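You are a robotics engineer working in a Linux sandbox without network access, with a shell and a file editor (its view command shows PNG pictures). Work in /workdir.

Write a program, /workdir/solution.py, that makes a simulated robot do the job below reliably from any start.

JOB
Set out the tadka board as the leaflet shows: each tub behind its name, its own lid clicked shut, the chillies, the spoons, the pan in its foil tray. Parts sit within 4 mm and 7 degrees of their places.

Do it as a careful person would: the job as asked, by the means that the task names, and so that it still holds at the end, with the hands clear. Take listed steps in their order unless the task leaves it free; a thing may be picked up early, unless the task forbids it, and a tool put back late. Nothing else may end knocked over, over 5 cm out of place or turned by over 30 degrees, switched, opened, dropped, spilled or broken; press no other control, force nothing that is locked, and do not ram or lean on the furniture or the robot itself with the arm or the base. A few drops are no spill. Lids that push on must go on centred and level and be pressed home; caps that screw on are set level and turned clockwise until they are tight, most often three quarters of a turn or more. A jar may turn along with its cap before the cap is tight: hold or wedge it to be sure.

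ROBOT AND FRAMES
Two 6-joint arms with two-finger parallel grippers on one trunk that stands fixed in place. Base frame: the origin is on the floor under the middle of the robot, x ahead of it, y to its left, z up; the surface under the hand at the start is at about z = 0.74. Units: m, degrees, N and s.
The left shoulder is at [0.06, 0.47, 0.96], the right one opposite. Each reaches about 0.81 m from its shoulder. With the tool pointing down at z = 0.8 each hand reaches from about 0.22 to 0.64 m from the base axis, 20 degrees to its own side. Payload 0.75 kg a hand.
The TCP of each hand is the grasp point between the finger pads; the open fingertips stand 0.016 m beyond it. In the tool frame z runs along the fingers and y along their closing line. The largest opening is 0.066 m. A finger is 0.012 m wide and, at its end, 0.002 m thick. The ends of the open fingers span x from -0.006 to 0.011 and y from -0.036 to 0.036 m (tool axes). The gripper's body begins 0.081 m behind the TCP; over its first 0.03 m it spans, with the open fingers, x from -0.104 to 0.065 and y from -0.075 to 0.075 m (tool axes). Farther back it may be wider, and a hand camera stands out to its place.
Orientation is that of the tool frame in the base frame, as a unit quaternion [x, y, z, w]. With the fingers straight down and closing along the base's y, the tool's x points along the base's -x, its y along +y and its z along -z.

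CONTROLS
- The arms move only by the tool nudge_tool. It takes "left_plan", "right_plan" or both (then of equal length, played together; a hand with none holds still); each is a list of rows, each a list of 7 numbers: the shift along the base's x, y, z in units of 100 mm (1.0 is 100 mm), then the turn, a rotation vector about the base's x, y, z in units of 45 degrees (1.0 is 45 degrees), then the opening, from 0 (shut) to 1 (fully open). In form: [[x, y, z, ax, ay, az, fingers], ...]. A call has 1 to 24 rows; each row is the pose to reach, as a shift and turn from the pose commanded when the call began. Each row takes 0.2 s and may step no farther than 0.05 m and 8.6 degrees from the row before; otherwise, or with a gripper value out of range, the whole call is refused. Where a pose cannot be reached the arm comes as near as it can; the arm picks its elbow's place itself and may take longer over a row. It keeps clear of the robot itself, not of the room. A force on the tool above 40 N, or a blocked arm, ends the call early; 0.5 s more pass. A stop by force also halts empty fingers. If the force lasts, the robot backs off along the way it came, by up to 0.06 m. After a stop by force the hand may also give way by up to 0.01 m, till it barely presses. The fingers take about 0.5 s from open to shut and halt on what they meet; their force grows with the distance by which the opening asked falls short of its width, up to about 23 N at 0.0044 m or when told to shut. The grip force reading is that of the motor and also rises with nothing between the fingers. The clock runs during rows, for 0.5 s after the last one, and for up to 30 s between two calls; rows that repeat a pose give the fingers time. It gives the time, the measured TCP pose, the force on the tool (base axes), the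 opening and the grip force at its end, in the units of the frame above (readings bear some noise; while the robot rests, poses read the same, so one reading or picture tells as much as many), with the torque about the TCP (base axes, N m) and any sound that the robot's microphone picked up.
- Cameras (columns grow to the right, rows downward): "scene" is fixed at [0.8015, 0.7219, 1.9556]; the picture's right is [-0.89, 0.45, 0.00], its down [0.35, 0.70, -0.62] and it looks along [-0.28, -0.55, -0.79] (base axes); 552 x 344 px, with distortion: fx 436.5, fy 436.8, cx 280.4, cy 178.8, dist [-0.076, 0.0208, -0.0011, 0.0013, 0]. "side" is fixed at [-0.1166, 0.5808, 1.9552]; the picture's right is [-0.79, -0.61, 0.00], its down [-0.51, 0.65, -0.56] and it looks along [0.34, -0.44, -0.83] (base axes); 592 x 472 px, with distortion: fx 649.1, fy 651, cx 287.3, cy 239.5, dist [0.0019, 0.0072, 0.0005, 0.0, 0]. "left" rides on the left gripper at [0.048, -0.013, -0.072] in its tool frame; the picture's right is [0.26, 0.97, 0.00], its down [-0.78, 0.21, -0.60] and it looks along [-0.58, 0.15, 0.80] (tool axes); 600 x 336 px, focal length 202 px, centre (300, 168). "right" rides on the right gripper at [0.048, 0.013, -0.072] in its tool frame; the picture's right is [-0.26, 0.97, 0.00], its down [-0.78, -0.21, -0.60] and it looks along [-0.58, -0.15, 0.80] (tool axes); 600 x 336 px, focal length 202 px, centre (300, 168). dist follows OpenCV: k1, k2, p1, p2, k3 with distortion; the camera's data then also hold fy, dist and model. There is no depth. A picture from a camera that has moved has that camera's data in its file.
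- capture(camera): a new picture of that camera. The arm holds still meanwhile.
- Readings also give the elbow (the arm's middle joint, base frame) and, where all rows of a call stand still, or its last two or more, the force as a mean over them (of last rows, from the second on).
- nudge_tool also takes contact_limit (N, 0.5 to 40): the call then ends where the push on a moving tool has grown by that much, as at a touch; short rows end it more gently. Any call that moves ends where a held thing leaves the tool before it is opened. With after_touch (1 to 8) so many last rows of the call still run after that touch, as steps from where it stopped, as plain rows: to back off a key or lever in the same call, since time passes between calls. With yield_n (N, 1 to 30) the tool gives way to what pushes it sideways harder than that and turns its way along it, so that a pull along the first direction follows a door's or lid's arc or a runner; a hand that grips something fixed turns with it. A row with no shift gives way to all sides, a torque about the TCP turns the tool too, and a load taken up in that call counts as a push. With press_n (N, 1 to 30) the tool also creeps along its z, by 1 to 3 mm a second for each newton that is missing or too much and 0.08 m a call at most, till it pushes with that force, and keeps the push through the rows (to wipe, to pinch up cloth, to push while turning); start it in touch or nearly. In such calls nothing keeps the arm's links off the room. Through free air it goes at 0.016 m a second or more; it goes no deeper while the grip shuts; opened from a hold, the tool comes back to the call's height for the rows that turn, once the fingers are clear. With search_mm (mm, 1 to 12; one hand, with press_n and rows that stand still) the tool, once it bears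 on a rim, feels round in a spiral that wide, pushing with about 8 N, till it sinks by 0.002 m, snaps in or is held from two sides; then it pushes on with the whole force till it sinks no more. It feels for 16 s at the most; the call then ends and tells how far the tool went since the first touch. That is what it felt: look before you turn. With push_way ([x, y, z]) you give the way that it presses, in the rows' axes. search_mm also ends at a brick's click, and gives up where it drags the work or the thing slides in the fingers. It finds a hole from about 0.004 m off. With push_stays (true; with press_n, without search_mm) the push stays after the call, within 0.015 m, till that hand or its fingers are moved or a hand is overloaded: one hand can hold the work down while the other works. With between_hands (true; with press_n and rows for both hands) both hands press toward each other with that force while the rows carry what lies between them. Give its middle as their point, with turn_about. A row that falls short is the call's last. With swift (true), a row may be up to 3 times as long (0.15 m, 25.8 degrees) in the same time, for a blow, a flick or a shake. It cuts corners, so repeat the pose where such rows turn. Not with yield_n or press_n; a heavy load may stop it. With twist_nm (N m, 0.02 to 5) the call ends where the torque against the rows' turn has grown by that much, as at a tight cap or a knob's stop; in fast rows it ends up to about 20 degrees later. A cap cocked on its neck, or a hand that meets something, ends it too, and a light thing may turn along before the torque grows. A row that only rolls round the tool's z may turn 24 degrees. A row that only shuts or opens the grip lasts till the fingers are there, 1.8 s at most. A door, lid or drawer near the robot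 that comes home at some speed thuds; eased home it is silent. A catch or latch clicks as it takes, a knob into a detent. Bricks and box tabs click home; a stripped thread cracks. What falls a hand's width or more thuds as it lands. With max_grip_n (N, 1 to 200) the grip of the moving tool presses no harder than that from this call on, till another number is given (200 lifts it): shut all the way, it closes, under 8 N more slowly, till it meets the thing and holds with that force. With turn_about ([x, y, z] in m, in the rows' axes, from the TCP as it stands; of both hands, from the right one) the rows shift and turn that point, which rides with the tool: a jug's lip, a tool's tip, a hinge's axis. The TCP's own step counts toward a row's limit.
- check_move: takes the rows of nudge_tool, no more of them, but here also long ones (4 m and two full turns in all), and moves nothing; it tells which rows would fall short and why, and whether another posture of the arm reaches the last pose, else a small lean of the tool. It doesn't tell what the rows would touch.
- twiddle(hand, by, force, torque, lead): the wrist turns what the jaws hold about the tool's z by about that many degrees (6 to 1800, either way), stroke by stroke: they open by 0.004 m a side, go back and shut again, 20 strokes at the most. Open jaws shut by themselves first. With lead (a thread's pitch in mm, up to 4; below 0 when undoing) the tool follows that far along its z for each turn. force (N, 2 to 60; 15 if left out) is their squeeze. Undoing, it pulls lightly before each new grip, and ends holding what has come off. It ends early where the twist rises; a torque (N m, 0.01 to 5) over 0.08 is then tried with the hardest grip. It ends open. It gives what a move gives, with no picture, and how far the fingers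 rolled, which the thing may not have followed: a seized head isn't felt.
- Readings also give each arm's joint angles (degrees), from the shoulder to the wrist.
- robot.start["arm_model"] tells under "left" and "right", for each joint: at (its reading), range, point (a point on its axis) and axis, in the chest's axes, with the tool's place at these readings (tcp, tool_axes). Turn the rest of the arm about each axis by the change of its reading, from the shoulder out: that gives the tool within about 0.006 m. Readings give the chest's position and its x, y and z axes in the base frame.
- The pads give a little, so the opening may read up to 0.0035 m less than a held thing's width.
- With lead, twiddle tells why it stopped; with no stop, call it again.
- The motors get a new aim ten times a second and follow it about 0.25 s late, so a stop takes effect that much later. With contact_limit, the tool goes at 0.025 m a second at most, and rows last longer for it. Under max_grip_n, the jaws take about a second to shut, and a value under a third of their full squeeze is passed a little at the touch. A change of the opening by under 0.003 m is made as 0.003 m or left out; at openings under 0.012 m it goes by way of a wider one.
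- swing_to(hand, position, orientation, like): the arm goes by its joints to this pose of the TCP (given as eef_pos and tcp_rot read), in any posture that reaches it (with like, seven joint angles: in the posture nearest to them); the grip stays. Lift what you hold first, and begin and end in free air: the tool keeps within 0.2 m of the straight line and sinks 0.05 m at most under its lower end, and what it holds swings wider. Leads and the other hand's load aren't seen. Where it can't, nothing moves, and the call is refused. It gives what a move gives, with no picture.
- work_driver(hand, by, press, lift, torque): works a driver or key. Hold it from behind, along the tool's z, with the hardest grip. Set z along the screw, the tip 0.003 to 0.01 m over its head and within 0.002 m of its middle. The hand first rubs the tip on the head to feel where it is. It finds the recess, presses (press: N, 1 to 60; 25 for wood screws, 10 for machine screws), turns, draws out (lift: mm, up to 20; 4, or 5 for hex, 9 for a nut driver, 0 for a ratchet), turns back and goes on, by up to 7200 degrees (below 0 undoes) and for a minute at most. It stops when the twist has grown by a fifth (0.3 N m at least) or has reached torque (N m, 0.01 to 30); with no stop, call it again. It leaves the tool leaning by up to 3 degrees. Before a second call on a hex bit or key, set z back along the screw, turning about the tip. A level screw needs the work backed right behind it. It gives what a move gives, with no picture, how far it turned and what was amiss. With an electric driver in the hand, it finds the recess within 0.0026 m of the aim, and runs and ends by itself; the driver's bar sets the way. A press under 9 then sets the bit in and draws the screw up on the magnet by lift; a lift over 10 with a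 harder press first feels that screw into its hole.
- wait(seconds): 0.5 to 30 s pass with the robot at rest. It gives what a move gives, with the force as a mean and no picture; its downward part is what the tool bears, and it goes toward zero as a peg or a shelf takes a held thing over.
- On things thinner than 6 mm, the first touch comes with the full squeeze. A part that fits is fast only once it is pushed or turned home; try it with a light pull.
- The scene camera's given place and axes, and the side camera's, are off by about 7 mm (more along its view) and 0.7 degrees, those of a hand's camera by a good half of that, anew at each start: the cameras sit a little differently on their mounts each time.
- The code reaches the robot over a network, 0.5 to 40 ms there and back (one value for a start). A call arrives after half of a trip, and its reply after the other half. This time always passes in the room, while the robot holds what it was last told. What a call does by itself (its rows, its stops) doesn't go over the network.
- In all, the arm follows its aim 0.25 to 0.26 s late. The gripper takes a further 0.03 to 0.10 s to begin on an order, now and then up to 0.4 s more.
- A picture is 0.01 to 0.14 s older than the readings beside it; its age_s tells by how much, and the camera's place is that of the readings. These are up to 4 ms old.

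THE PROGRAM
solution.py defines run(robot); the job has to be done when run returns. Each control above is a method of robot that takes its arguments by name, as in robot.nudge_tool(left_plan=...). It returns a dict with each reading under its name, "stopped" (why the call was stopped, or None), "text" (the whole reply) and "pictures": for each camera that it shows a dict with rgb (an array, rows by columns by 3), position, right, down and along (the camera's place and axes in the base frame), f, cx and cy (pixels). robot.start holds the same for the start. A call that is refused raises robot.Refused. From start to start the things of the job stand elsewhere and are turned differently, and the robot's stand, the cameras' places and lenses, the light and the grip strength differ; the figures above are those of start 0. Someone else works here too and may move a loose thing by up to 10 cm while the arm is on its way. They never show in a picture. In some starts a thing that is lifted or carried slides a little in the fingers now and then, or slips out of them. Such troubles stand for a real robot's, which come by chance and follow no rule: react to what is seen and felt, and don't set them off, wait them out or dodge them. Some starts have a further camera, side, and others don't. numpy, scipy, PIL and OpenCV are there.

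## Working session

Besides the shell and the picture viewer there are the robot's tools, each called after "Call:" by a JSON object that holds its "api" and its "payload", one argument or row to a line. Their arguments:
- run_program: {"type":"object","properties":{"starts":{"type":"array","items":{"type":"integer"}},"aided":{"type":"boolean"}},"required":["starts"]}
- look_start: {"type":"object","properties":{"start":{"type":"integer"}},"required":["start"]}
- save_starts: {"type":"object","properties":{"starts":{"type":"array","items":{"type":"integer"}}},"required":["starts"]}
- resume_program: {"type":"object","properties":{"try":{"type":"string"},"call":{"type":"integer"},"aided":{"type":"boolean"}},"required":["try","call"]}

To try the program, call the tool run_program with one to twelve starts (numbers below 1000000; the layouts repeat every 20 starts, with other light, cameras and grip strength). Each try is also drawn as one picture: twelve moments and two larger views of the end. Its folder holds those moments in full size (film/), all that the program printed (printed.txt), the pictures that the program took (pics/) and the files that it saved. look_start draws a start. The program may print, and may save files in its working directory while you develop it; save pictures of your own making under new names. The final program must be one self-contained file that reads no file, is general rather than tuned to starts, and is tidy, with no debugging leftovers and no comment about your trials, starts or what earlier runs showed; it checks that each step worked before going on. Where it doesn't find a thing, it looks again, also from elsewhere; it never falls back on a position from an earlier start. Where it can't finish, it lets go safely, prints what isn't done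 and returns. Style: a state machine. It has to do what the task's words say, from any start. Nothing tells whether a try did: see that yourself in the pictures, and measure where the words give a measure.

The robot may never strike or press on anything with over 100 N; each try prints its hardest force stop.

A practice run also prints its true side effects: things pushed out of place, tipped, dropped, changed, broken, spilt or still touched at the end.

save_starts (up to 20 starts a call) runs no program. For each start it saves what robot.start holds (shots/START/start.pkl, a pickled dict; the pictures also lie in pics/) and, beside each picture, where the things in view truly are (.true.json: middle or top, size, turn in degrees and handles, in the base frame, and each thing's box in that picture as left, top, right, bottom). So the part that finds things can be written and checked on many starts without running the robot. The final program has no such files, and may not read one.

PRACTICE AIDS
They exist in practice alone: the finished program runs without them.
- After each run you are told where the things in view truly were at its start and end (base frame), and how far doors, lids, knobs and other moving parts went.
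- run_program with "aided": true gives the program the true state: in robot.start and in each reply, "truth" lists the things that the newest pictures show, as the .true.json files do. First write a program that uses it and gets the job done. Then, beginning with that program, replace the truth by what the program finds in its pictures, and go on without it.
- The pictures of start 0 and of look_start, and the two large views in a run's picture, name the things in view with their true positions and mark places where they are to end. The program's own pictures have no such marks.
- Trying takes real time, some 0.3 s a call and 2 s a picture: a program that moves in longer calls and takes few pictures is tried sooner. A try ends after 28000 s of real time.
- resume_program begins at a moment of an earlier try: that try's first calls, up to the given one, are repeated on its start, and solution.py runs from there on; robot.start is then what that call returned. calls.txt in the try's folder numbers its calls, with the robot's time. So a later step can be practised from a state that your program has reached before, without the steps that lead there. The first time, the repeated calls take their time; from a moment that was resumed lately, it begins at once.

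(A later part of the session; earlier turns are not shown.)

```bash
cd /workdir && bash dev/lg.sh 015 | cut -c1-220 | head -150
```

```text
SURVEY  #0 t0
  loosen 100.0
  missing [] cpu 37
  board 0.483 0.027 -87.2 cpu 37
BRING_BOARD  #85 t191
  loosen 8.0
  board 0.408 0.002 -89.8 cpu 2
BRING_BOARD  #114 t238
  board 0.408 0.002 -89.8 cpu 0
  right head 14->15 lean 20 off 0mm 0d cpu 0.4
  refit cumin tub p43 ok 0.95/57 change r[-0.  0.  2.] s[-0.   0.2  0.7] doubt 8
GRASP cumin tub #117 t246
  w 40.5 g 30.5
  held p44 0.95/42 r[-2.5 -0.4 -6.5] s[ 0.7  0.4 -1.1] w 40.5 board 0.93/244 doubt 14
  held p45 0.90/42 r[-2.3  0.1 -5. ] s[ 0.8  0.5 -1.2] w 40.5 board 0.97/201 doubt 11
  lower [0. 0.] -> 15.5 r[ 0.4 -0.2  0.1] s[0.  1.3 0. ] [0.6, 1.2, -0.5]
  held p46 0.91/43 r[-2.6  1.7 -5.9] s[ 0.6  0.5 -1.3] w 40.5 board 0.96/184 doubt 10
  lower [0.  1.2] -> 17.5 r[ 0.5 -0.3  0.1] s[2.1 1.6 0. ] [-0.9, -1.8, -0.5]
  held p47 0.95/41 r[-2.  -0.8 -4.1] s[ 0.7  0.3 -0.9] w 40.5 board 0.93/214 doubt 10
  held p48 0.88/43 r[-2.4  1.  -6. ] s[ 0.6  0.4 -1.4] w 40.5 board 0.94/209 doubt 11
  held p49 0.88/42 r[-1.8 -0.8 -3.5] s[ 1.   0.5 -1.3] w 40.5 board 0.96/188 doubt 11
  lower [ 0.  -1.2] -> 0.3 r[ 0.2 -0.1  0.1] s[-0.5  0.6  0. ] [-1.7, -1.8, 2.9]
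  refit cumin tub p50 ok 0.88/34 change r[-0. -0.  3.] s[ 0.5 -0.5 -0.2] miss r[0.1 0.2 3.1] s[-0.3  0.  -0.2] doubt 15
  right head -0->-45 lean 10 off 0mm 45d cpu 0.7
  refit red lid p51 ok 0.93/60 change r[-0. -0.  0.] s[ 0.4 -0.1 -0.3] 
GRASP red lid #163 t286
  w 46.5 g 30.2
  held p52 0.91/45 r[ 0.7 -2.2 -0.2] s[0.8 0.3 0.2] w 46.5 board 0.97/294 
  held p53 0.78/46 r[-0.2 -1.9  0. ] s[0.2 0.  0.6] w 46.5 board 0.96/305 
  lower [0. 0.] -> 1.7 r[ 0.3 -0.2 -0.2] s[1.2 1.6 0. ] [0.7, 1.2, 1.1]
  refit red lid p54 ok 0.88/60 change r[-0. -0. -0.] s[-0.1 -1.9  0.3] miss r[ 0.3  0.2 44.8] s[0.2 1.2 0.3] 
PRESS red lid #184 t306
  push 10 r[-0.  -0.6  0.5] s[-0.1  0.7  0.1] [3.2, 6.2, 16.5] 
  push 16 r[-0.3 -0.9  0.7] s[-0.3  0.5 -0.3] [-0.1, 1.5, 20.3] 
  push 22 r[-0.5 -1.1  0.8] s[-0.1  1.3 -1.1] [2.9, 5.9, 29.8] snap
  refit red lid p55 ok 0.96/46 change r[-0. -0.  0.] s[0.4 1.1 0.2] miss r[ 0.3  0.2 44.8] s[-0.9  1.6 -1.6] 
  left head -102->0 lean 10 off 0mm 0d cpu 0.3
  refit right chilli p56 ok 0.98/53 change r[ 0.  -0.   0.3] s[-0.  -0.2 -0.3] 
GRASP right chilli #197 t328
  held p57 0.97/30 r[-0.2  1.2 -1.4] s[-0.9  0.1  0.6] w 18.0 board 0.86/325 
  w 18.0 g 5.3
  held p58 0.90/30 r[-0.1  1.6 -0.5] s[ 0.1 -0.1 -0. ] w 18.0 board 0.99/249 
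  held p59 0.87/30 r[-0.2 -0.3 -0.8] s[-1.1 -0.2  1.7] w 18.0 board 0.98/218 
  lower [0. 0.] -> 4.8 r[-0.4 -0.3 -0.1] s[ 0.4 -0.7  0. ] [-3.3, 3.5, 0.5]
  refit right chilli p60 ok 0.70/54 change r[ 0.   0.  -0.4] s[-1.7 -0.3 -0.3] miss r[ 0.3 -0.4 -0.4] s[ 1.2 -1.2 -0.3] 
  left head -60->-150 lean 20 off 0mm 0d cpu 1.5
  refit foil tray p62 ok 0.73/196 change r[-0. -0.  0.] s[-0.5  0.   0.5] 
GRASP foil tray #219 t355
  held p63 0.79/63 r[-0.7 -2.   2.9] s[-1.4  0.6  0.3] w 2.1 board 0.89/431 
  w 1.8 g 16.4
  held p64 0.89/65 r[-1.1 -2.   0.8] s[0.9 0.5 1.7] w 1.8 board 0.99/156 
  held p65 0.86/65 r[-0.8 -2.2  0.9] s[1.1 0.5 2. ] w 1.8 board 0.99/151 
  lower [0. 0.] -> -0.5 r[0.2 0.2 0.2] s[ 0.3  0.5 -0. ] [-1.6, 1.9, 3.0]
  refit foil tray p67 ok 0.68/142 0.74/141 change r[-0. -0. -0.] s[-0.8 -2.7  0.2] miss r[-0.2  0.2  0.2] s[ 2.2 -0.8  0.2] 
  left head 11->-180 lean 10 off 0mm 0d cpu 0.2
  refit pan p69 FAIL 0.52/223 0.52/223 change r[0. 0. 0.] s[0. 0. 0.] 
  LOST pan
FIND pan #243 t388
  search pan [373. 432. 748.] tilt 0
  missing [] cpu 1
  left head -85->-180 lean 10 off 0mm 0d cpu 0.1
  refit pan p74 ok 0.93/219 change r[0. 0. 0.] s[ 0.2 -0.1 -0.7] 
GRASP pan #254 t404
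  w 21.3 g 29.5
  held p75 0.95/61 r[-0.1  0.7 -0.5] s[-0.2 -0.5  0.4] w 21.3 board 0.96/96 
  held p76 0.93/61 r[-0.1  0.7 -0.5] s[-0.2 -0.4  0.4] w 21.3 board 0.94/93 
  lower [0. 0.] -> -0.4 r[-0.2 -0.2  0.1] s[-0.5 -0.9  0. ] [-0.1, 0.6, 1.6]
  refit pan p78 ok 0.53/221 0.67/213 change r[ 0.9 -6.1  2.4] s[ 3.3 -0.1  7.5] miss r[6.3 0.7 2.5] s[1.  3.  7.5] 
  left head -177->-180 lean 4 off 0mm 0d cpu 0.1
  refit pan p80 ok 0.82/213 change r[ 0.   0.  -2.6] s[ 0.1  0.  -0.1] miss r[ 6.3  0.6 -0.2] s[1.  3.1 7.4] 
GRASP pan #277 t428
  w 21.3 g 29.7
  held p81 0.97/61 r[ 0.  -0.3  0.3] s[-0.2 -0.5 -0. ] w 21.3 board 0.96/97 
  held p82 0.97/61 r[-0.  -0.3  0.3] s[-0.2 -0.5 -0. ] w 21.3 board 0.94/103 
  lower [0. 0.] -> 0.3 r[-0.1 -0.2 -0.4] s[-0.6 -0.6  0. ] [-2.8, 3.1, 0.6]
  refit pan p84 ok 0.45/221 0.83/214 change r[ 1.8 -5.1  0.4] s[2.3 0.8 6.4] miss r[5.3 1.7 0. ] s[0.4 1.9 6.4] 
  left head -180->-180 lean 5 off 0mm 0d cpu 0.1
  refit pan p86 ok 0.77/215 change r[ 0. -0.  0.] s[0.4 0.1 0.5] miss r[5.3 1.7 0. ] s[0.3 2.2 6.9] 
GRASP pan #303 t451
  w 21.3 g 30.1
  held p87 0.93/60 r[-0.   0.3  0.8] s[ 0.2 -0.4  0.1] w 21.3 board 0.97/100 
  held p88 0.95/59 r[-0.   0.2  0.8] s[ 0.1 -0.4  0.1] w 21.3 board 0.95/96 
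  lower [0. 0.] -> -0.5 r[-0.4 -0.2 -0.3] s[-0.6 -2.6  0. ] [-1.4, 0.3, 1.8]
  refit pan p90 ok 0.45/220 0.79/213 change r[ 1.3 -5.3  0.7] s[2.4 1.7 6.5] miss r[5.5 0.9 0.4] s[1.7 2.  6.5] 
  left head -179->-180 lean 5 off 0mm 0d cpu 0.1
  refit pan p92 ok 0.78/215 change r[ 0. -0.  0.] s[0.4 0.2 0.3] miss r[5.5 0.9 0.4] s[1.5 2.4 6.8] 
GRASP pan #329 t473
  w 21.3 g 29.6
  held p93 0.95/61 r[0.  0.4 0.5] s[-0.5 -0.4  0.4] w 21.3 board 0.96/102 
  held p94 0.95/61 r[0.  0.4 0.5] s[-0.5 -0.4  0.4] w 21.3 board 0.95/96 
  lower [0. 0.] -> 1.7 r[-0.4 -0.3 -0.3] s[-0.6 -1.5  0. ] [-2.4, 3.6, 0.6]
  refit pan p96 ok 0.44/221 0.78/214 change r[ 2.  -5.   0.4] s[2.4 1.3 6.7] miss r[5.3 1.6 0.1] s[1.  2.1 6.7] 
  left head -180->-180 lean 5 off 0mm 0d cpu 0.1
  refit pan p98 ok 0.83/216 change r[-0.   0.   0.1] s[ 0.1  0.  -0.1] miss r[5.3 1.6 0.1] s[1.  2.2 6.6] 
GRASP pan #356 t497
  w 21.3 g 29.9
  held p99 0.95/59 r[-0.1  0.1  0.9] s[-0.2 -0.4 -0.1] w 21.3 board 0.95/93 
  held p100 0.95/59 r[-0.1  0.   0.9] s[-0.2 -0.4 -0.1] w 21.3 board 0.95/98 
  lower [0. 0.] -> -0.2 r[-0.2 -0.1 -0.2] s[-1.2 -0.9  0. ] [-1.8, 2.6, 1.1]
  refit pan p102 ok 0.47/219 0.78/213 change r[ 1.8 -5.5  0.5] s[3.  1.6 7. ] miss r[5.7 1.6 0.4] s[-0.3  1.9  7. ] 
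  left head -179->-180 lean 5 off 0mm 0d cpu 0.1
  refit pan p104 ok 0.83/216 change r[-0.   0.   0.2] s[-0.1 -0.1 -0.2] miss r[5.7 1.6 0.6] s[-0.2  1.8  6.8] 
GRASP pan #383 t520
  w 21.3 g 30.1
  held p105 0.93/61 r[-0.3  0.1 -0.5] s[ 0.2 -0.5 -0.1] w 21.3 board 0.96/97 
  held p106 0.93/61 r[-0.2  0.1 -0.5] s[ 0.2 -0.5 -0.1] w 21.3 board 0.94/95 
  lower [0. 0.] -> 1.2 r[-0.1 -0.3  0.1] s[-0.2 -2.2  0. ] [-0.1, -1.2, 3.1]
  refit pan p108 ok 0.45/219 0.77/213 change r[ 1.8 -4.9 -0.4] s[2.2 0.2 6.7] miss r[ 5.2  1.7 -0.3] s[1.9 2.2 6.7] 
  left head -180->-180 lean 5 off 0mm 0d cpu 0.1
  refit pan p110 ok 0.79/217 change r[ 0.  -0.   0.1] s[ 0.2 -0.   0.2] miss r[ 5.2  1.7 -0.3] s[2.  2.4 6.9] 
GRASP pan #408 t542
  w 21.3 g 30.4
  held p111 0.95/60 r[-0.3  0.4  0.8] s[-0.1 -0.4  0.5] w 21.3 board 0.95/97 
  held p112 0.95/60 r[-0.3  0.4  0.7] s[-0.  -0.5  0.5] w 21.3 board 0.95/95 
  lower [0. 0.] -> -2.2 r[0.1 0.2 0. ] s[-2.1 -0.9  0. ] [0.7, -1.2, -1.5]
  refit pan p114 ok 0.50/219 0.71/213 change r[ 2.  -5.1 -0.7] s[3.2 1.2 6.5] miss r[ 4.9  2.  -0.7] s[-0.4  1.   6.5] 
  left head -180->-180 lean 6 off 0mm 0d cpu 0.1
  refit pan p116 ok 0.80/215 change r[-0.  -0.   0.8] s[-0.   0.1  0.1] miss r[4.9 2.1 0.1] s[-0.5  0.9  6.6] 
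GRASP pan #432 t563
  w 21.3 g 29.9
  held p117 0.95/59 r[-0.2  0.3  0.5] s[ 0.4 -0.4  0.2] w 21.3 board 0.95/101 
  held p118 0.95/59 r[-0.2  0.3  0.5] s[ 0.4 -0.4  0.2] w 21.3 board 0.93/96 
  lower [0. 0.] -> -1.4 r[ 0.1  0.1 -0.2] s[-1.4 -0.8  0. ] [0.7, -2.8, 1.0]
  refit pan p120 ok 0.44/220 0.67/213 change r[ 1.4 -5.1  3.2] s[3.1 1.1 6.3] miss r[5.  1.5 3. ] s[-0.1  1.6  6.3] 
  left head -177->-180 lean 5 off 0mm 0d cpu 0.1
  refit pan p122 ok 0.83/215 change r[ 0.  -0.  -2.7] s[0.2 0.1 0.2] miss r[5.  1.4 0.3] s[-0.2  1.8  6.5] 
GRASP pan #456 t584
  w 21.3 g 29.9
  held p123 0.93/60 r[-0.2  0.3  1.1] s[-0.1 -0.5  0.2] w 21.3 board 0.94/101 
  held p124 0.95/60 r[-0.2  0.2  1.1] s[-0.1 -0.4  0.2] w 21.3 board 0.91/91 
  lower [0. 0.] -> -1.4 r[-0.  -0.  -0.2] s[-2.2  0.5  0. ] [-3.6, 4.3, 0.2]
  refit pan p126 ok 0.55/218 0.76/211 change r[ 1.2 -5.1  0.8] s[2.9 1.8 6.6] miss r[5.2 1.2 0.6] s[-2.1  0.7  6.6] 
INSPECT  #481 t607
  refit foil tray p130 ok 0.69/65 0.74/62 change r[-0. -0.  0.] s[-1.2  0.7  0.3] miss r[-0.2  0.2  0.2] s[ 1.4 -2.1  0.5] 
  refit cumin tub p130 FAIL  change r[0. 0. 0.] s[0. 0. 0.] miss r[0.1 0.2 3.1] s[-0.3  0.  -0.2] doubt 15
  refit red lid p130 ok 0.73/142 change r[-0. -0.  0.] s[-0.7 -0.4  0.8] miss r[ 0.3  0.2 44.8] s[-0.4  0.9 -0.8] 
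  refit right chilli p130 ok 0.62/120 0.64/119 change r[-0.   0.   0.4] s[ 0.9 -0.3 -0.4] miss r[ 0.3 -0.4 -0.1] s[ 1.5 -0.3 -0.7] 
FINISH  #492 t628
real 558s
```

```bash
cd /workdir && sed -n '/^def fit_shape/,$p' dev/util.py | grep -v "^    " ; sed -n '/^def rec/,$p' dev/util.py; cat exp/x1.py; cat dev/harness.py
```

```text
def fit_shape(items,x0,sd,reaches=(6,4,3,2,1.5),thr=.04):
def seen_as(v,shape,place): return (v,shape(apply(inverse(place),v.eye)).placed(place))
def near_views(V,p,d,n=9): return sorted([v for v in V if v.shows(v.project(p)) and norm(v.eye-p)<d],key=lambda v:norm(v.eye-p))[:n]
def pics(run,ns,name='p',cols=3,k=1.0,gamma=.8,crop=None):
_CAP={}
def rec(run):
def vw(run,n,cal=None):
def snap(run,k):
def unroll(v,place,k=2,kz=3,gamma=.7,span=110):
def rec(run):
    """calibrated views of a traced run, numbered from 1 as in log.txt"""
    if run not in _CAP: _CAP[run]=(pickle.load(open(f'/workdir/runs/{run}/rec.pkl','rb')),pickle.load(open(f'/workdir/runs/{run}/log.pkl','rb')),[f for f in sorted(glob.glob(f'/workdir/runs/{run}/pics/*.png'),key=lambda f:int(os.path.basename(f).split('_')[0])) if not os.path.basename(f).startswith('000_')])
    return _CAP[run]
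def vw(run,n,cal=None):
    R,L,F=rec(run); r=R[n-1]; p=dict(L[r['call']][2]['pictures'][r['hand']]); p['rgb']=cv2.imread(F[n-1-len(R)])[...,::-1].copy()
    v=View(p,r['camera'] if cal is None else cal.camera(r['hand'],r['q']),r['hand'],r['q']); v.tool=r['tool'] if cal is None else cal.tool(r['hand'],r['q']); v.r=r; v.n=n; v.width=r['width']; cover_fingers(v,v.tool,r['width']); return v
def snap(run,k):
    import io,zlib,lib
    S=pickle.load(open(f'/workdir/runs/{run}/snap.pkl','rb')); s=S[k]
    U=type('U',(pickle.Unpickler,),{'persistent_load':lambda s,p: None if p=='@robot' else p[1] if isinstance(p,tuple) else getattr(lib,p)})
    j=Job.__new__(Job); j.__dict__.update(U(io.BytesIO(zlib.decompress(s[3]))).load()); return j
def unroll(v,place,k=2,kz=3,gamma=.7,span=110):
    a=np.arange(-span*k,span*k)/k*DEG-math.pi/2; z=np.arange(44*kz,8*kz,-1)/kz*MM
    P=apply(place,20.75*MM*bearings(a)[None]+z[:,None,None]*UP); im=v.sample(v.rgb,v.project(P),cv2.INTER_CUBIC,cv2.BORDER_CONSTANT)
    ok=((v.eye-P)*(bearings(a)@place[:3,:3].T)[None]).sum(-1)>0; im=im*(ok&v.shows(v.project(P)))[...,None]
    im=(255*(np.clip(im/np.percentile(im.max(2),99),0,1))**gamma).astype(np.uint8)
    for t in(-57,0,57): im[:5,(t+span)*k]=(255,0,255); im[-5:,(t+span)*k]=(255,0,255)
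    return im
Tub.squeeze=Lid.squeeze=40
_bb=Job.bring_board
def _x(s):
    if not s.tries['x']:
        s.tries['x']=1
        for t in s.scene.tubs:
            for h in (-40,0,40):
                s.part=t; s.look_at(t.centre,yaw_of(t.place)+math.pi/2+h*DEG,0.125,(35,25,45))
        s.part=None
        for p in s.scene.parts:
            if p not in (s.scene.tubs[2],s.scene.lids[2],s.scene.foil,s.scene.pan,s.scene.chillies[2]): s.tries[p]=MOST_TRIES
    return _bb(s)
Job.bring_board=_x
import pickle, time, numpy as np
class Rec:
    """logs calls and replies; pictures are stored by the runner itself"""
    def __init__(s,robot):
        s._r=robot; s.start=robot.start; s.Refused=robot.Refused; s.log=[('start',{},s.strip(robot.start))]
    def strip(s,r):
        r=dict(r); r['pictures']={k:{a:b for a,b in v.items() if a!='rgb'} for k,v in r.get('pictures',{}).items()}; return r
    def __getattr__(s,n):
        f=getattr(s._r,n)
        def call(**k):
            r=f(**k); s.log.append((n,k,s.strip(r))); return r
        return call
    def dump(s): pickle.dump(s.log,open('log.pkl','wb'))
```

```bash
cd /workdir/dev && cat > l1.py <<'E'
from util import *
run='015_start41'; R,L,F=rec(run); cal=snap(run,1).calibration
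truth={}
for n,k,r in L[:60]:
    for t in r.get('truth') or []:
        if 'tub' in t['name'] and t['name'] not in truth: truth[t['name']]=t
print({k:(v['yaw'],v['centre']) for k,v in truth.items()})
ims=[]
for n in range(20,42):
    r=R[n-1]
    if r['part'] is None or 'tub' not in r['part']: continue
    v=vw(run,n,cal); th=make(r['part']); t=truth[r['part']]
    pl=pose(r['places'][r['part']][:3,3],rot_z(t['yaw']*DEG))
    f=fit_outline([v],th.shape,pl,th.leeway,search=14,tries=2)
    im=unroll(v,f.place,k=2,kz=3); text(im,f"{n} {f.share:.2f} {norm(v.eye-f.place[:3,3])/MM:.0f}"); ims.append(im)
sheet('p',ims,3)
E
python3 l1.py
```

```text
{'ghee tub': (-90.0, [0.607, -0.195, 0.773]), 'hing tub': (-90.0, [0.527, -0.195, 0.773]), 'cumin tub': (-90.0, [0.607, -0.355, 0.773]), 'mustard tub': (-90.0, [0.527, -0.275, 0.773]), 'garlic tub': (158.0, [0.539, -0.364, 0.773]), 'turmeric tub': (118.0, [0.596, -0.288, 0.773])}
```

View /workdir/view/p.png

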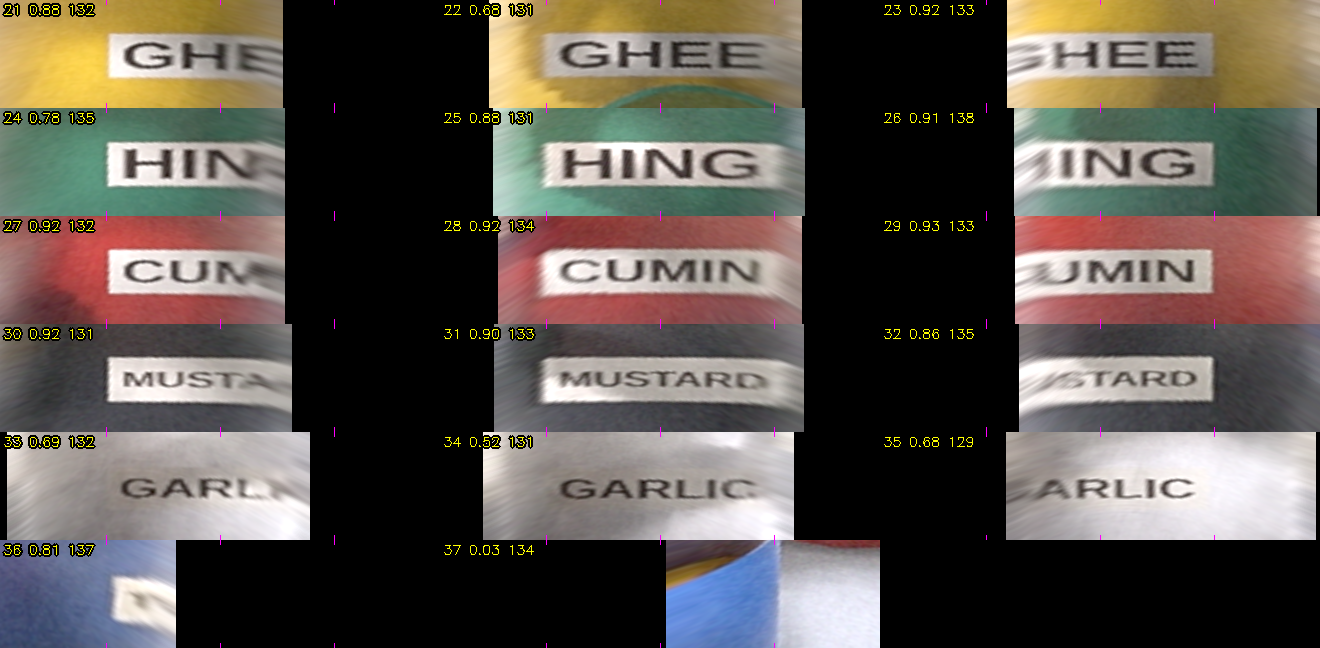

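```bash
cd /workdir/dev && python3 -c "import cv2;print(cv2.__version__)"; cat > l2.py <<'E'
from util import *
import sys
def pattern(colour):
    """The wall unrolled, one column to the degree and two rows to the mm: 1 for paper, 0 for colour or ink."""
    ink=cv2.putText(np.zeros((90,600),np.uint8),SPICES[colour].upper(),(10,70),cv2.FONT_HERSHEY_SIMPLEX,2,255,8)
    x,y,wide,high=cv2.boundingRect(ink); half=round(35*high/wide)
    wall=np.full((72,360),colour=='white',np.float32); wall[21:51,123:237]=1
    wall[36-half:36+half,130:230]-=cv2.resize(ink[y:y+high,x:x+wide],(100,2*half),interpolation=cv2.INTER_AREA)[::-1]/255
    return np.roll(wall,180,1)
if __name__=='__main__':
    ims=[cv2.resize(np.dstack([np.roll(pattern(c),110,1)[::-1,:220]*255]*3).astype(np.uint8),(440,108)) for c in WELLS]
    sheet('p',ims,1)
E
python3 l2.py; ls ../runs/010_start6 ../shots | head -40; grep -n "def \|^for\|^run" sv1.py | head
```

```text
4.12.0
../runs/010_start6:
calls.txt
film
film.png
log.pkl
pics
printed.txt
rec.pkl
solution.py

../shots:
0
1
10
11
12
13
14
15
16
17
18
19
2
3
4
5
6
7
8
9
```

View /workdir/view/p.png

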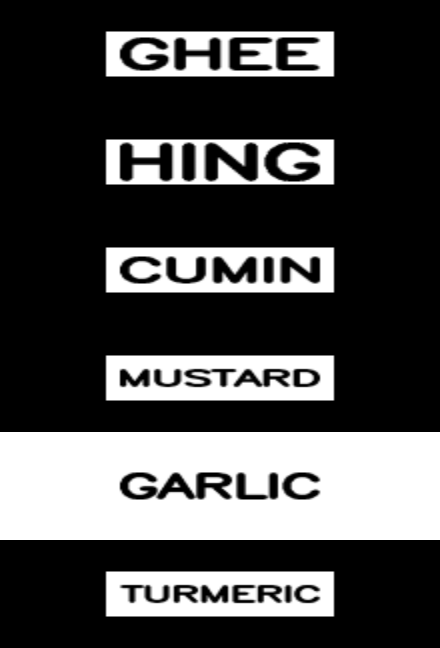

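```bash
cd /workdir/dev && cat sv1.py | cut -c1-200 | head -30; cat p3.py | cut -c1-200 | head -20; grep -n "tub" ../runs/014_start40/log.txt | grep -v "^PLAN\|^APPR\|^CARRY\|^SET\|^CHECK" | cut -c1-150 | head -40; grep -n "held p" ../runs/014_start40/log.txt | grep doubt | cut -c1-130
```

```text
from util import *
vs=views('010_start17')
sheet('sv',[upright(canvas(v,.8)) for v in vs],4)
from p1 import *
for s in map(int,sys.argv[1:]):
    sc,arms=world(s)
    for m,c in zip(sc.mats,(np.mean([t.centre for t in sc.tubs],0)-[.075,0,0],np.mean([t.centre for t in [sc.pan,sc.foil,*sc.chillies,*sc.spoons] if tilt_of(t.place)<.3],0))): m.place=pose([c[0],c[1]+
    t0=time.time(); bp=BoardPlanner(sc,arms); w=bp.way(); t1=time.time(); g=w and bp.grips(w)
    print(s,f'nearest {bp.nearest:.2f}',w and (len(w),w[-1][:2,3].round(3),round(yaw_of(w[-1])/DEG)),g and (len(g[1]),[(x[:3,3]*1000).round() for x in g[0]]),f'{t1-t0:.1f} {time.time()-t1:.1f}')
    if g: sc.board.place=w[-1]
    out=[]
    for step in sc.steps:
        for p in step:
            if p.place is None: continue
            t0=time.time()
            for k in range(3):
                t=Planner(sc,arms,p).plan()
                if t is None: out.append(p.name+' NONE'); break
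                p.place=sc.board.place@t.target
                if p.sits(sc.board.place,True): break
            if k or time.time()-t0>3: out.append(f'{p.name} x{k+1} {time.time()-t0:.0f}s')
    print('   ',out)
10:PLAN ghee tub #76 t169
12:APPROACH ghee tub #76 t169
13:  refit ghee tub p26 ok 0.92/52 change r[-0.   0.  -5.5] s[0.7 0.  0.3] doubt 11
14:GRASP ghee tub #79 t176
16:RECOVER ghee tub #83 t181
17:PLAN hing tub #86 t184
19:APPROACH hing tub #86 t184
20:  refit hing tub p27 ok 0.85/59 change r[-0.  0. -0.] s[-0.7 -0.6  0.6] doubt 2
21:GRASP hing tub #88 t187
23:CARRY hing tub #92 t193
24:SET_DOWN hing tub #93 t194
28:CHECK hing tub #103 t202
29:  refit hing tub p30 ok 0.97/36 change r[-0.  -0.  -1.5] s[-0.4  0.3  0.1] miss r[-0.  -0.2 -1.8] s[0.3 0.1 0.1] doubt 4
30:PLAN cumin tub #105 t203
32:APPROACH cumin tub #105 t203
33:  refit cumin tub p31 ok 0.95/58 change r[ 0.  -0.  -4.5] s[0.1 0.2 0.1] doubt 9
34:GRASP cumin tub #107 t209
36:CARRY cumin tub #112 t216
37:SET_DOWN cumin tub #114 t223
47:CHECK cumin tub #153 t251
48:  refit cumin tub p38 ok 0.91/35 change r[ 0.  0. -4.] s[-1.   0.5 -0.3] miss r[ 0.1  0.  -3.9] s[-0.4 -0.6 -0.3] doubt 7
49:PLAN mustard tub #155 t252
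51:APPROACH mustard tub #155 t252
52:  refit mustard tub p39 ok 0.94/54 change r[-0.  0.  0.] s[-0.5  1.6 -0.3] doubt 10
53:GRASP mustard tub #157 t256
55:CARRY mustard tub #163 t263
56:SET_DOWN mustard tub #164 t266
60:CHECK mustard tub #179 t278
61:  refit mustard tub p42 ok 0.82/34 change r[-0.  0. -0.] s[ 0.9  0.3 -0.3] miss r[ 0.3  0.5 -0.1] s[-1.1  1.4 -0.3] doubt 24
62:PLAN garlic tub #181 t279
64:APPROACH garlic tub #181 t279
65:  refit garlic tub p43 ok 0.96/54 change r[-0.  -0.   0.5] s[-0.5 -0.5  1. ] doubt 9
66:GRASP garlic tub #183 t282
68:CARRY garlic tub #187 t288
69:SET_DOWN garlic tub #188 t294
73:CHECK garlic tub #201 t304
74:  refit garlic tub p46 ok 0.88/34 change r[  0.    0.1 -18.5] s[ 0.9 -0.2  0.4] miss r[  0.1   0.2 -18.5] s[-1.1  0.8  0.4] doubt 24
75:PLAN garlic tub #203 t305
77:APPROACH garlic tub #203 t305
78:  refit garlic tub p47 ok 0.91/35 change r[  0.   0. -10.] s[-0.7 -0.4  0.1] miss r[  0.    0.2 -28.5] s[-0.7  0.2  0.5] doubt 1
25:  held p28 0.91/43 r[-2.7  1.2 -4.3] s[-0.1  0.2 -0.1] w 40.8 board 1.00/68 doubt 4
26:  held p29 0.91/43 r[-3.1  1.5 -5.1] s[-0.1  0.4 -0.1] w 40.8 board 1.00/70 doubt 3
38:  held p32 0.91/45 r[ 4.7 -0.9  7.5] s[-0.1 -0.8 -0.8] w 41.2 board 0.94/254 doubt 7
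39:  held p33 0.84/45 r[3.1 0.6 4.5] s[ 0.2 -0.5 -1.4] w 41.2 board 0.93/238 doubt 4
41:  held p34 0.88/42 r[ 1.  -0.8  2.9] s[-0.8 -0.  -6.9] w 41.4 board 0.92/243 doubt 8
42:  held p35 0.86/42 r[ 2.9 -2.6  5.9] s[-0.5 -0.4 -6.8] w 41.4 board 0.95/205 doubt 11
44:  held p36 0.83/42 r[ 1.3 -0.5  3.3] s[-0.7 -0.  -7. ] w 41.4 board 0.93/219 doubt 9
45:  held p37 0.86/42 r[ 2.1 -1.9  4. ] s[-0.6 -0.3 -6.8] w 41.4 board 0.93/214 doubt 11
57:  held p40 0.71/41 r[ 2.2 -2.5 14.8] s[-0.  -0.9 -1.2] w 41.6 board 1.00/87 doubt 33
58:  held p41 0.88/43 r[ 2.4  3.3 13.3] s[ 1.7 -0.4 -2.8] w 41.6 board 0.99/125 doubt 21
70:  held p44 1.00/42 r[ 2.1 -0.9 13.8] s[-0.6 -0.5  0.8] w 41.4 board 0.97/189 doubt 19
71:  held p45 1.00/42 r[-1.9 -0.9 -8.8] s[-0.5  0.2  0.8] w 41.4 board 0.96/251 doubt 1
83:  held p48 0.70/40 r[-2.2 -1.4 -7.3] s[-2.7  0.4 -4. ] w 40.8 board 0.91/246 doubt 4
84:  held p49 0.95/42 r[-0.5 -8.8 -6.6] s[-1.6  0.5 -0.3] w 40.8 board 0.89/207 doubt 6
85:  held p50 0.98/42 r[ -1.7  -8.6 -10.9] s[-1.6  0.9 -0.4] w 40.8 board 0.90/237 doubt 9
87:  held p51 0.98/42 r[ -1.8  -8.8 -11.4] s[-1.6  1.  -0.4] w 40.8 board 0.91/216 doubt 9
99:  held p54 0.93/42 r[-3.1  1.2 -7.4] s[ 0.4  0.3 -1.1] w 41.2 board 0.98/85 doubt 2
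100:  held p55 0.95/43 r[-3.3  0.3 -7.8] s[ 0.7  0.3 -1. ] w 41.2 board 0.96/70 doubt 1
228:  held p86 0.91/43 r[ -3.9   1.  -10.7] s[-0.2  1.  -1.5] w 40.8 board 1.00/166 doubt 0
229:  held p87 0.88/43 r[-2.4 -1.1 -8.2] s[ 0.3  0.2 -1.6] w 40.8 board 1.00/142 doubt 0
```

```bash
cd /workdir/dev && cat > l3.py <<'E'
from util import *
cases=[]
def crop(v): v.hsv=v.smooth=None; v.rgb=v.rgb.astype(np.uint8); return v
for run in ['010_start6','010_start10','010_start13','010_start14','010_start15','010_start17','010_start19','010_start29','014_start40','015_start41']:
    s=int(run.split('start')[1])%20; T=shot_truth(s)
    if run[:3]=='010': V=views(run)
    else: cal=snap(run,1).calibration; V=[vw(run,n,cal) for n in range(1,21)]
    ths=[]
    for t in T:
        if any(k in t['name'] for k in('tub','lid','pan','foil')):
            th=make(t['name']); th.place=truth_pose(t); ths.append(th)
    todo=[]
    for th in ths:
        if isinstance(th,Tub):
            sol=[x for o in ths if o is not th for x in o.solids()]
            f=fit_thing(th,th.place,V,sol,12)
            if th.accepts(f): todo.append((run,th.colour,'survey',pose(f.place[:3,3],th.place[:3,:3]),views_of(th,f.place,V,sol,8),sol))
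    for c in todo:
        for v in c[4]: crop(v) if v.hsv is not None else 0
    cases+=todo
run='014_start40'
for n,col,yaw in [(26,'yellow',-62),(27,'green',-90),(31,'red',8),(39,'black',-90),(43,'white',-90),(53,'blue',-90),(88,'yellow',-87),(30,'green',-98),(38,'red',-91),(42,'black',-79),(52,'white',-91),(56,'blue',-93)]:
    v=vw(run,n); th=Tub(col); f=fit_outline([v],th.shape,v.r['places'][th.name],th.leeway,search=14,tries=2)
    cases.append((f'p{n}',col,'close',pose(f.place[:3,3],rot_z(yaw*DEG)),[crop(v)],[]))
for run in ('014_start40','015_start41'):
  for n,r in enumerate(rec(run)[0],1):
    if r['held'] is not None and 'tub' in r['part']:
        v=vw(run,n); th=make(r['part']); tip=apply(v.tool,FINGERTIP); axes=np.kron(np.eye(2),v.tool[:3,:3])
        f=fit_outline([v],th.shape,v.tool@r['taken'],axes@spread(np.array([1.2,4,1.2])*DEG,np.array([3,.6,3])*MM)@axes.T,tip,20,tries=3)
        cases.append((f'p{n}',th.colour,'held',f.place,[crop(v)],[]))
pickle.dump(cases,open('/tmp/labels.pkl','wb')); print(len(cases))
E
python3 l3.py; cat > l4.py <<'E'
from util import *
def pattern(colour):
    ink=cv2.putText(np.zeros((90,600),np.uint8),SPICES[colour].upper(),(10,70),cv2.FONT_HERSHEY_SIMPLEX,2,255,8)
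    x,y,wide,high=cv2.boundingRect(ink); half=round(32*high/wide)
    wall=np.full((72,360),colour=='white',np.float32); wall[21:51,123:237]=1
    wall[36-half:36+half,130:230]-=cv2.resize(ink[y:y+high,x:x+wide],(100,2*half),interpolation=cv2.INTER_AREA)[::-1]/255
    return wall
C,SIG,CLIP,FAC=[float(a) for a in sys.argv[1:5]]
def soft(im,s): return gaussian_filter(im,(2*s,2.76*s),mode=('nearest','wrap'))
from scipy.ndimage import gaussian_filter
def read(col,place,views,solids):
    P=pattern(col); outward=bearings((np.arange(360)+.5)*DEG+math.pi/2)
    wall=apply(place,20.75*MM*outward+(7.95+.5*np.arange(72))[:,None,None]*MM*UP); votes=np.zeros(360)
    for view in views:
        sight=view.eye-wall[36]; facing=(unit(sight)*(outward@place[:3,:3].T)).sum(1); pixel=norm(sight[0])/view.focal/MM
        seen=view.sees(wall.reshape(-1,3),solids,0.).reshape(72,360)*np.maximum(0,facing-FAC)
        level=np.log(view.sample(view.rgb.astype(np.float32),view.project(wall)).min(2)+14)
        detail=np.clip(level-soft(level*seen,SIG)/(soft(seen,SIG)+1e-6),-CLIP,CLIP)
        model=C*(soft(P,.3+.7*pixel)-soft(P,SIG))
        sp=lambda a: np.fft.rfft(a)
        A,B=sp(2*seen*detail),sp(seen)
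        sc=[np.fft.irfft((A*sp(m).conj()-B*sp(m*m).conj()).sum(0)) for m in (np.roll(model,k,0) for k in(-3,-1,1,3))]
        votes+=np.max(sc,0)/max(pixel,.5)**2*.18
    return votes
cases=pickle.load(open('/tmp/labels.pkl','rb')); out=collections.defaultdict(list)
for name,col,kind,place,V,sol in cases:
    v=read(col,place,V,sol); k=v.argmax(); near=np.flatnonzero(v>v.max()-2-.05*abs(v.max())); off=wrap((near-k)*DEG)/DEG
    e=wrap((k+(off.max()+off.min())/2)*DEG)/DEG
    out[kind].append(f"{'' if kind=='survey' else name}{col[:3]} {e:.0f}±{np.ptp(off)/2:.0f}({v.max():.0f})")
for k,o in out.items(): print(k,' | '.join(o))
E
python3 l4.py 0.6 4 0.6 0.3
```

```text
98
survey yel -0±4(8) | gre 0±4(9) | red -1±6(12) | bla 0±7(13) | whi 0±180(1) | blu 1±9(13) | yel 0±3(17) | gre 0±3(13) | red -0±4(18) | bla -31±83(0) | whi -10±45(2) | blu -1±6(23) | yel 0±4(12) | gre 1±4(8) | red 0±8(13) | bla 0±7(12) | whi 2±180(1) | blu 1±6(9) | yel 1±5(8) | gre 0±3(13) | red -0±4(19) | bla -0±6(17) | whi 0±180(2) | blu -0±6(20) | yel 0±7(5) | gre -43±92(1) | red -2±5(10) | bla -14±52(3) | whi 2±180(1) | blu -2±6(12) | yel 0±4(15) | gre 2±5(5) | red 0±4(17) | bla 1±6(17) | whi 2±180(2) | blu 1±7(19) | yel -0±4(11) | gre -16±97(0) | red 3±7(5) | bla -1±6(12) | whi -0±180(1) | blu -0±8(14) | yel 1±4(18) | gre 1±4(14) | red 1±4(18) | bla 1±6(18) | whi -0±53(2) | blu 0±6(20) | yel -0±4(8) | gre 1±3(13) | red 31±100(1) | bla -0±6(14) | whi 2±180(2) | blu -1±6(19) | yel 0±4(15) | gre 0±4(12) | red -0±4(14) | bla 0±6(16) | whi -2±179(1) | blu -23±86(1)
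close p26yel 0±2(13) | p27gre 0±1(33) | p31red -0±1(31) | p39bla -0±180(1) | p43whi 2±180(0) | p53blu -11±29(16) | p88yel -1±2(16) | p30gre -1±1(40) | p38red 2±1(34) | p42bla -9±56(3) | p52whi 4±180(1) | p56blu -147±150(0)
held p28gre -2±0(84) | p29gre -2±0(82) | p32red -4±1(85) | p33red -4±1(76) | p34red -2±0(73) | p35red -2±0(73) | p36red -2±0(73) | p37red -2±0(69) | p40bla -16±46(5) | p41bla -19±39(7) | p44whi -2±2(3) | p45whi -2±2(3) | p48whi -82±179(0) | p49whi 16±1(4) | p50whi 16±1(4) | p51whi 16±1(4) | p54blu 6±2(37) | p55blu 6±2(37) | p86yel 12±1(52) | p87yel 10±1(50) | p44red -2±1(41) | p45red -2±1(41) | p46red -2±0(42) | p47red -2±1(42) | p48red -2±1(43) | p49red -2±1(40)
```

```bash
cd /workdir/dev && cat > l5.py <<'E'
from util import *
cases=pickle.load(open('/tmp/labels.pkl','rb')); ims=[]
for name,col,kind,place,V,sol in cases:
    if name in sys.argv[1:] and kind!='survey' and not(col=='red' and kind=='held'):
        v=V[0]; v.rgb=v.rgb.astype(np.float32); im=unroll(v,place,span=150,k=1); im=cv2.resize(im,(440,108)); text(im,f'{name} {col}'); ims.append(np.vstack([im,cv2.resize(upright(canvas(v,1,.8)),(440,246))]))
sheet('p',ims,3)
E
python3 l5.py p39 p42 p43 p52 p53 p56 p40 p44 p48
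```

```text
(no output)
```

View /workdir/view/p.png

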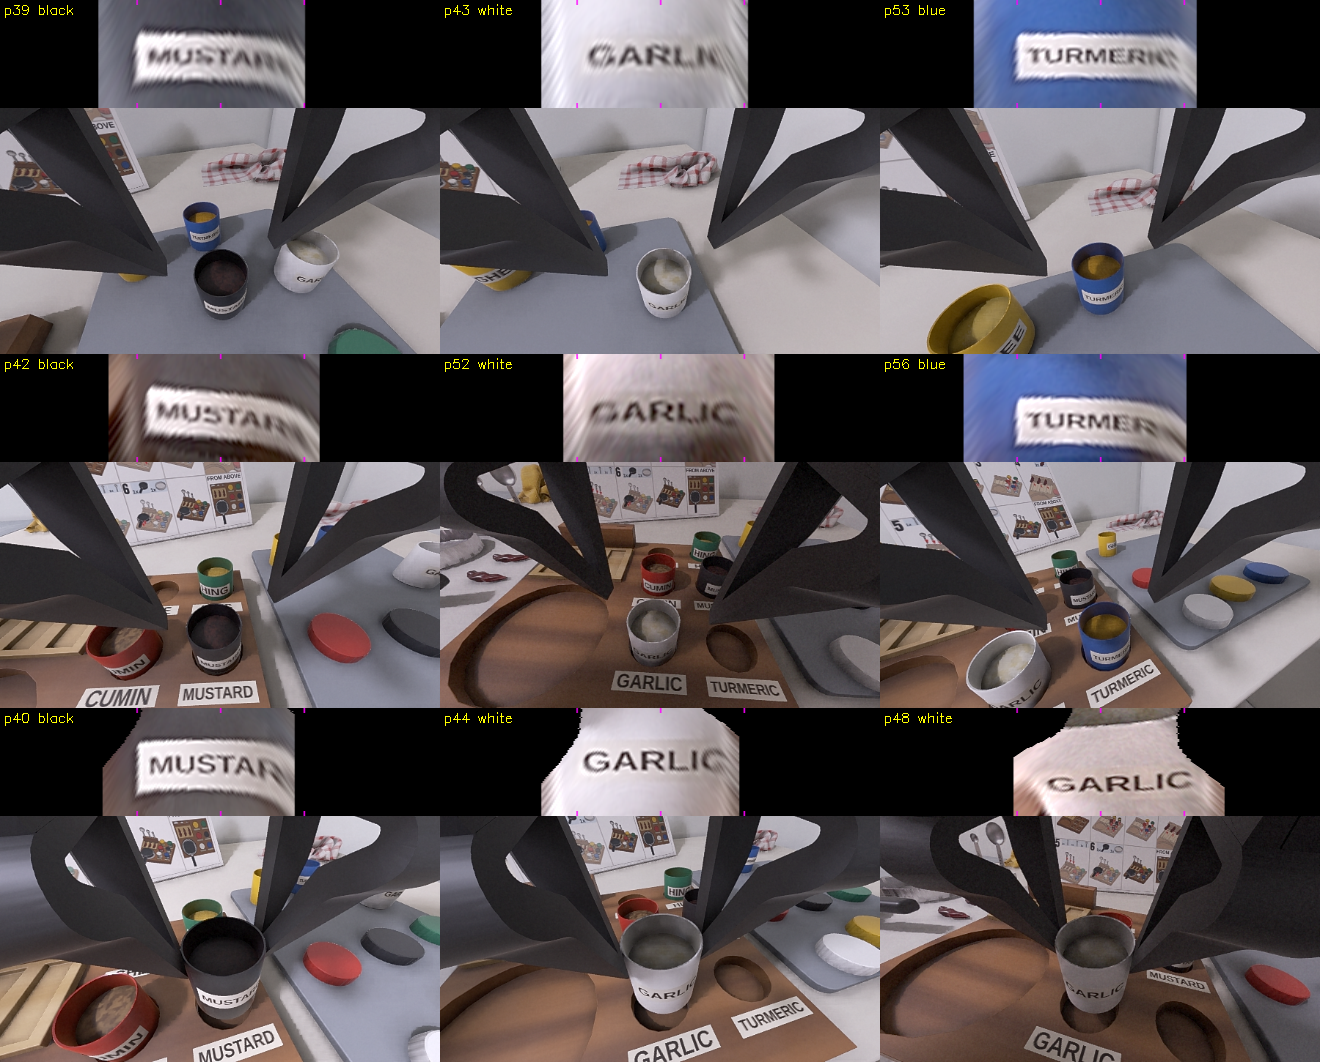

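```bash
cd /workdir/dev && cat > l4.py <<'E'
from util import *
from scipy.ndimage import gaussian_filter
def pattern(colour):
    ink=cv2.putText(np.zeros((90,600),np.uint8),SPICES[colour].upper(),(10,70),cv2.FONT_HERSHEY_SIMPLEX,2,255,8)
    x,y,wide,high=cv2.boundingRect(ink); half=round(32*high/wide)
    wall=np.full((72,360),colour=='white',np.float32); wall[21:51,123:237]=1
    wall[36-half:36+half,130:230]-=cv2.resize(ink[y:y+high,x:x+wide],(100,2*half),interpolation=cv2.INTER_AREA)[::-1]/255
    return wall
def soft(im,s,z=1): return gaussian_filter(im,(2*s*z,2.76*s),mode=('nearest','wrap'))
def read(col,place,views,solids,C=.6,SIG=4,CLIP=.6,FAC=.3,R=20.75,Z=7.95,sh=(-4,-2,0,2,4)):
    P=pattern(col); outward=bearings((np.arange(360)+.5)*DEG+math.pi/2)
    wall=apply(place,R*MM*outward+(Z+.5*np.arange(72))[:,None,None]*MM*UP); votes=np.zeros(360)
    for view in views:
        sight=view.eye-wall[36]; facing=(unit(sight)*(outward@place[:3,:3].T)).sum(1); pixel=norm(sight[0])/view.focal/MM; top=max(.2,facing.max())
        seen=view.sees(wall.reshape(-1,3),solids,0.).reshape(72,360)*np.maximum(0,facing-FAC*top)
        level=np.log(view.sample(view.rgb.astype(np.float32),view.project(wall)).min(2)+14)
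        detail=np.clip(level-soft(level*seen,SIG)/(soft(seen,SIG)+1e-6),-CLIP,CLIP)
        model=C*(soft(P,.7*pixel,1/top)-soft(P,SIG))
        sp=lambda a: np.fft.rfft(a)
        A,B=sp(2*seen*detail),sp(seen)
        sc=[np.fft.irfft((A*sp(m).conj()-B*sp(m*m).conj()).sum(0)) for m in (np.roll(model,k,0) for k in sh)]
        votes+=np.max(sc,0)/max(pixel,.5)**2*.18
    return votes
cases=pickle.load(open('/tmp/labels.pkl','rb'))
def report(tol=lambda m:.3+.03*abs(m),**kw):
  out=collections.defaultdict(list)
  for name,col,kind,place,V,sol in cases:
    v=read(col,place,V,sol,**kw); k=v.argmax(); near=np.flatnonzero(v>v.max()-tol(v.max())); off=wrap((near-k)*DEG)/DEG
    e=wrap((k+(off.max()+off.min())/2)*DEG)/DEG
    out[kind].append(f"{'' if kind=='survey' else name}{col[:3]} {e:.0f}±{np.ptp(off)/2:.0f}({v.max():.0f})")
  for k,o in out.items(): print(k,' | '.join(o))
if __name__=='__main__':
  for R in (20.5,20.75,21,21.3,21.6,22):
    print(R,[round(np.mean([read(c[1],c[3],c[4],c[5],R=R,Z=Z,sh=(0,)).max() for c in cases if c[2]!='survey']),1).item() for Z in (7,7.5,8,8.5,9)])
E
python3 l4.py
```

```text
20.5 [41.1, 48.5, 49.4, 43.3, 32.6]
20.75 [32.7, 42.1, 47.4, 46.2, 38.5]
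21 [23.1, 32.5, 40.1, 43.4, 40.4]
21.3 [12.6, 20.7, 28.8, 34.3, 36.3]
21.6 [6.9, 11.2, 17.8, 24.4, 28.1]
22 [3.3, 5.8, 8.8, 13.6, 18.2]
```

```bash
cd /workdir/dev && python3 -c "
from l4 import *
report(R=20.75,Z=8)
print()
report(R=20.75,Z=8,C=.45,SIG=3,sh=(-8,-6,-4,-2,0,2,4,6,8))
"
```

```text
survey yel 0±1(13) | gre 0±1(12) | red -0±1(17) | bla 1±1(19) | whi 1±3(2) | blu 0±3(18) | yel 0±1(24) | gre 0±1(18) | red -0±1(25) | bla 0±1(3) | whi 1±2(3) | blu 0±2(31) | yel 0±1(16) | gre 1±1(11) | red 0±2(18) | bla 0±1(17) | whi 3±3(2) | blu 0±1(14) | yel 0±1(11) | gre 0±1(18) | red -0±1(24) | bla 0±1(23) | whi 1±3(3) | blu 0±2(26) | yel -0±1(6) | gre 2±1(2) | red -2±1(15) | bla 0±3(5) | whi 2±3(1) | blu -1±2(17) | yel 0±1(20) | gre 2±1(8) | red 1±1(22) | bla 1±2(25) | whi 2±2(2) | blu 1±2(25) | yel 0±1(16) | gre 1±3(1) | red 1±2(7) | bla 0±2(17) | whi 0±3(2) | blu 0±2(19) | yel 1±1(23) | gre 1±1(18) | red 0±1(25) | bla 2±2(26) | whi 2±2(3) | blu 0±1(28) | yel 0±1(12) | gre 1±1(18) | red -0±1(3) | bla 1±1(20) | whi 2±2(3) | blu 0±2(26) | yel 0±1(21) | gre 0±1(16) | red -0±1(20) | bla 1±2(22) | whi -0±3(1) | blu 3±5(1)
close p26yel -0±0(30) | p27gre 0±0(51) | p31red 0±0(50) | p39bla 0±0(16) | p43whi 1±0(4) | p53blu -0±0(35) | p88yel -2±0(34) | p30gre -1±0(58) | p38red 1±0(63) | p42bla 7±0(17) | p52whi 4±0(5) | p56blu 0±0(7)
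held p28gre -2±0(121) | p29gre -1±0(120) | p32red -4±0(119) | p33red -4±0(110) | p34red -1±0(97) | p35red -2±0(103) | p36red -1±0(100) | p37red -2±0(110) | p40bla 2±0(42) | p41bla 2±0(24) | p44whi -2±0(13) | p45whi -2±0(12) | p48whi -168±83(0) | p49whi 15±0(13) | p50whi 15±0(14) | p51whi 15±0(13) | p54blu 6±0(70) | p55blu 6±0(69) | p86yel 12±0(97) | p87yel 10±0(94) | p44red -2±0(83) | p45red -2±0(85) | p46red -2±0(80) | p47red -2±0(88) | p48red -2±0(79) | p49red -2±0(77)

survey yel 0±1(6) | gre 0±1(6) | red -0±1(7) | bla 1±1(8) | whi 1±4(1) | blu 1±3(7) | yel 0±1(13) | gre 0±1(10) | red -0±1(12) | bla 1±2(2) | whi 2±2(2) | blu 0±2(14) | yel 0±1(8) | gre 1±1(6) | red 0±2(7) | bla 1±2(7) | whi 3±4(1) | blu 1±2(6) | yel 0±1(5) | gre 0±1(10) | red -0±1(10) | bla 0±1(10) | whi 1±3(1) | blu 0±2(12) | yel 0±2(3) | gre 2±2(1) | red -2±1(6) | bla 0±4(2) | whi 2±4(1) | blu -1±2(7) | yel 0±1(10) | gre 2±1(4) | red 1±1(10) | bla 2±1(11) | whi 2±4(1) | blu 1±2(11) | yel 0±1(7) | gre 2±3(1) | red 0±3(3) | bla 0±2(7) | whi 0±4(1) | blu 0±2(8) | yel 1±1(12) | gre 1±1(10) | red 1±1(12) | bla 2±2(12) | whi 2±2(2) | blu 0±1(12) | yel 0±1(6) | gre 1±1(10) | red 0±2(1) | bla 1±1(9) | whi 2±2(1) | blu 0±2(11) | yel 0±1(10) | gre 0±1(8) | red -0±1(9) | bla 1±2(9) | whi -0±4(1) | blu 3±8(0)
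close p26yel -0±0(20) | p27gre 0±0(36) | p31red 0±0(32) | p39bla 0±0(8) | p43whi 1±0(3) | p53blu -0±0(20) | p88yel -2±0(21) | p30gre -1±0(40) | p38red 1±0(39) | p42bla 7±0(9) | p52whi 4±0(4) | p56blu 0±0(16)
held p28gre -2±0(91) | p29gre -1±0(90) | p32red -4±0(81) | p33red -4±0(77) | p34red -1±0(68) | p35red -2±0(72) | p36red -1±0(70) | p37red -2±0(77) | p40bla 2±0(24) | p41bla 2±0(15) | p44whi -2±0(10) | p45whi -2±0(10) | p48whi -165±90(0) | p49whi 15±0(11) | p50whi 15±0(11) | p51whi 15±0(11) | p54blu 6±0(44) | p55blu 6±0(43) | p86yel 12±0(67) | p87yel 10±0(65) | p44red -2±0(56) | p45red -2±0(57) | p46red -2±0(54) | p47red -2±0(59) | p48red -2±0(54) | p49red -2±0(51)
```

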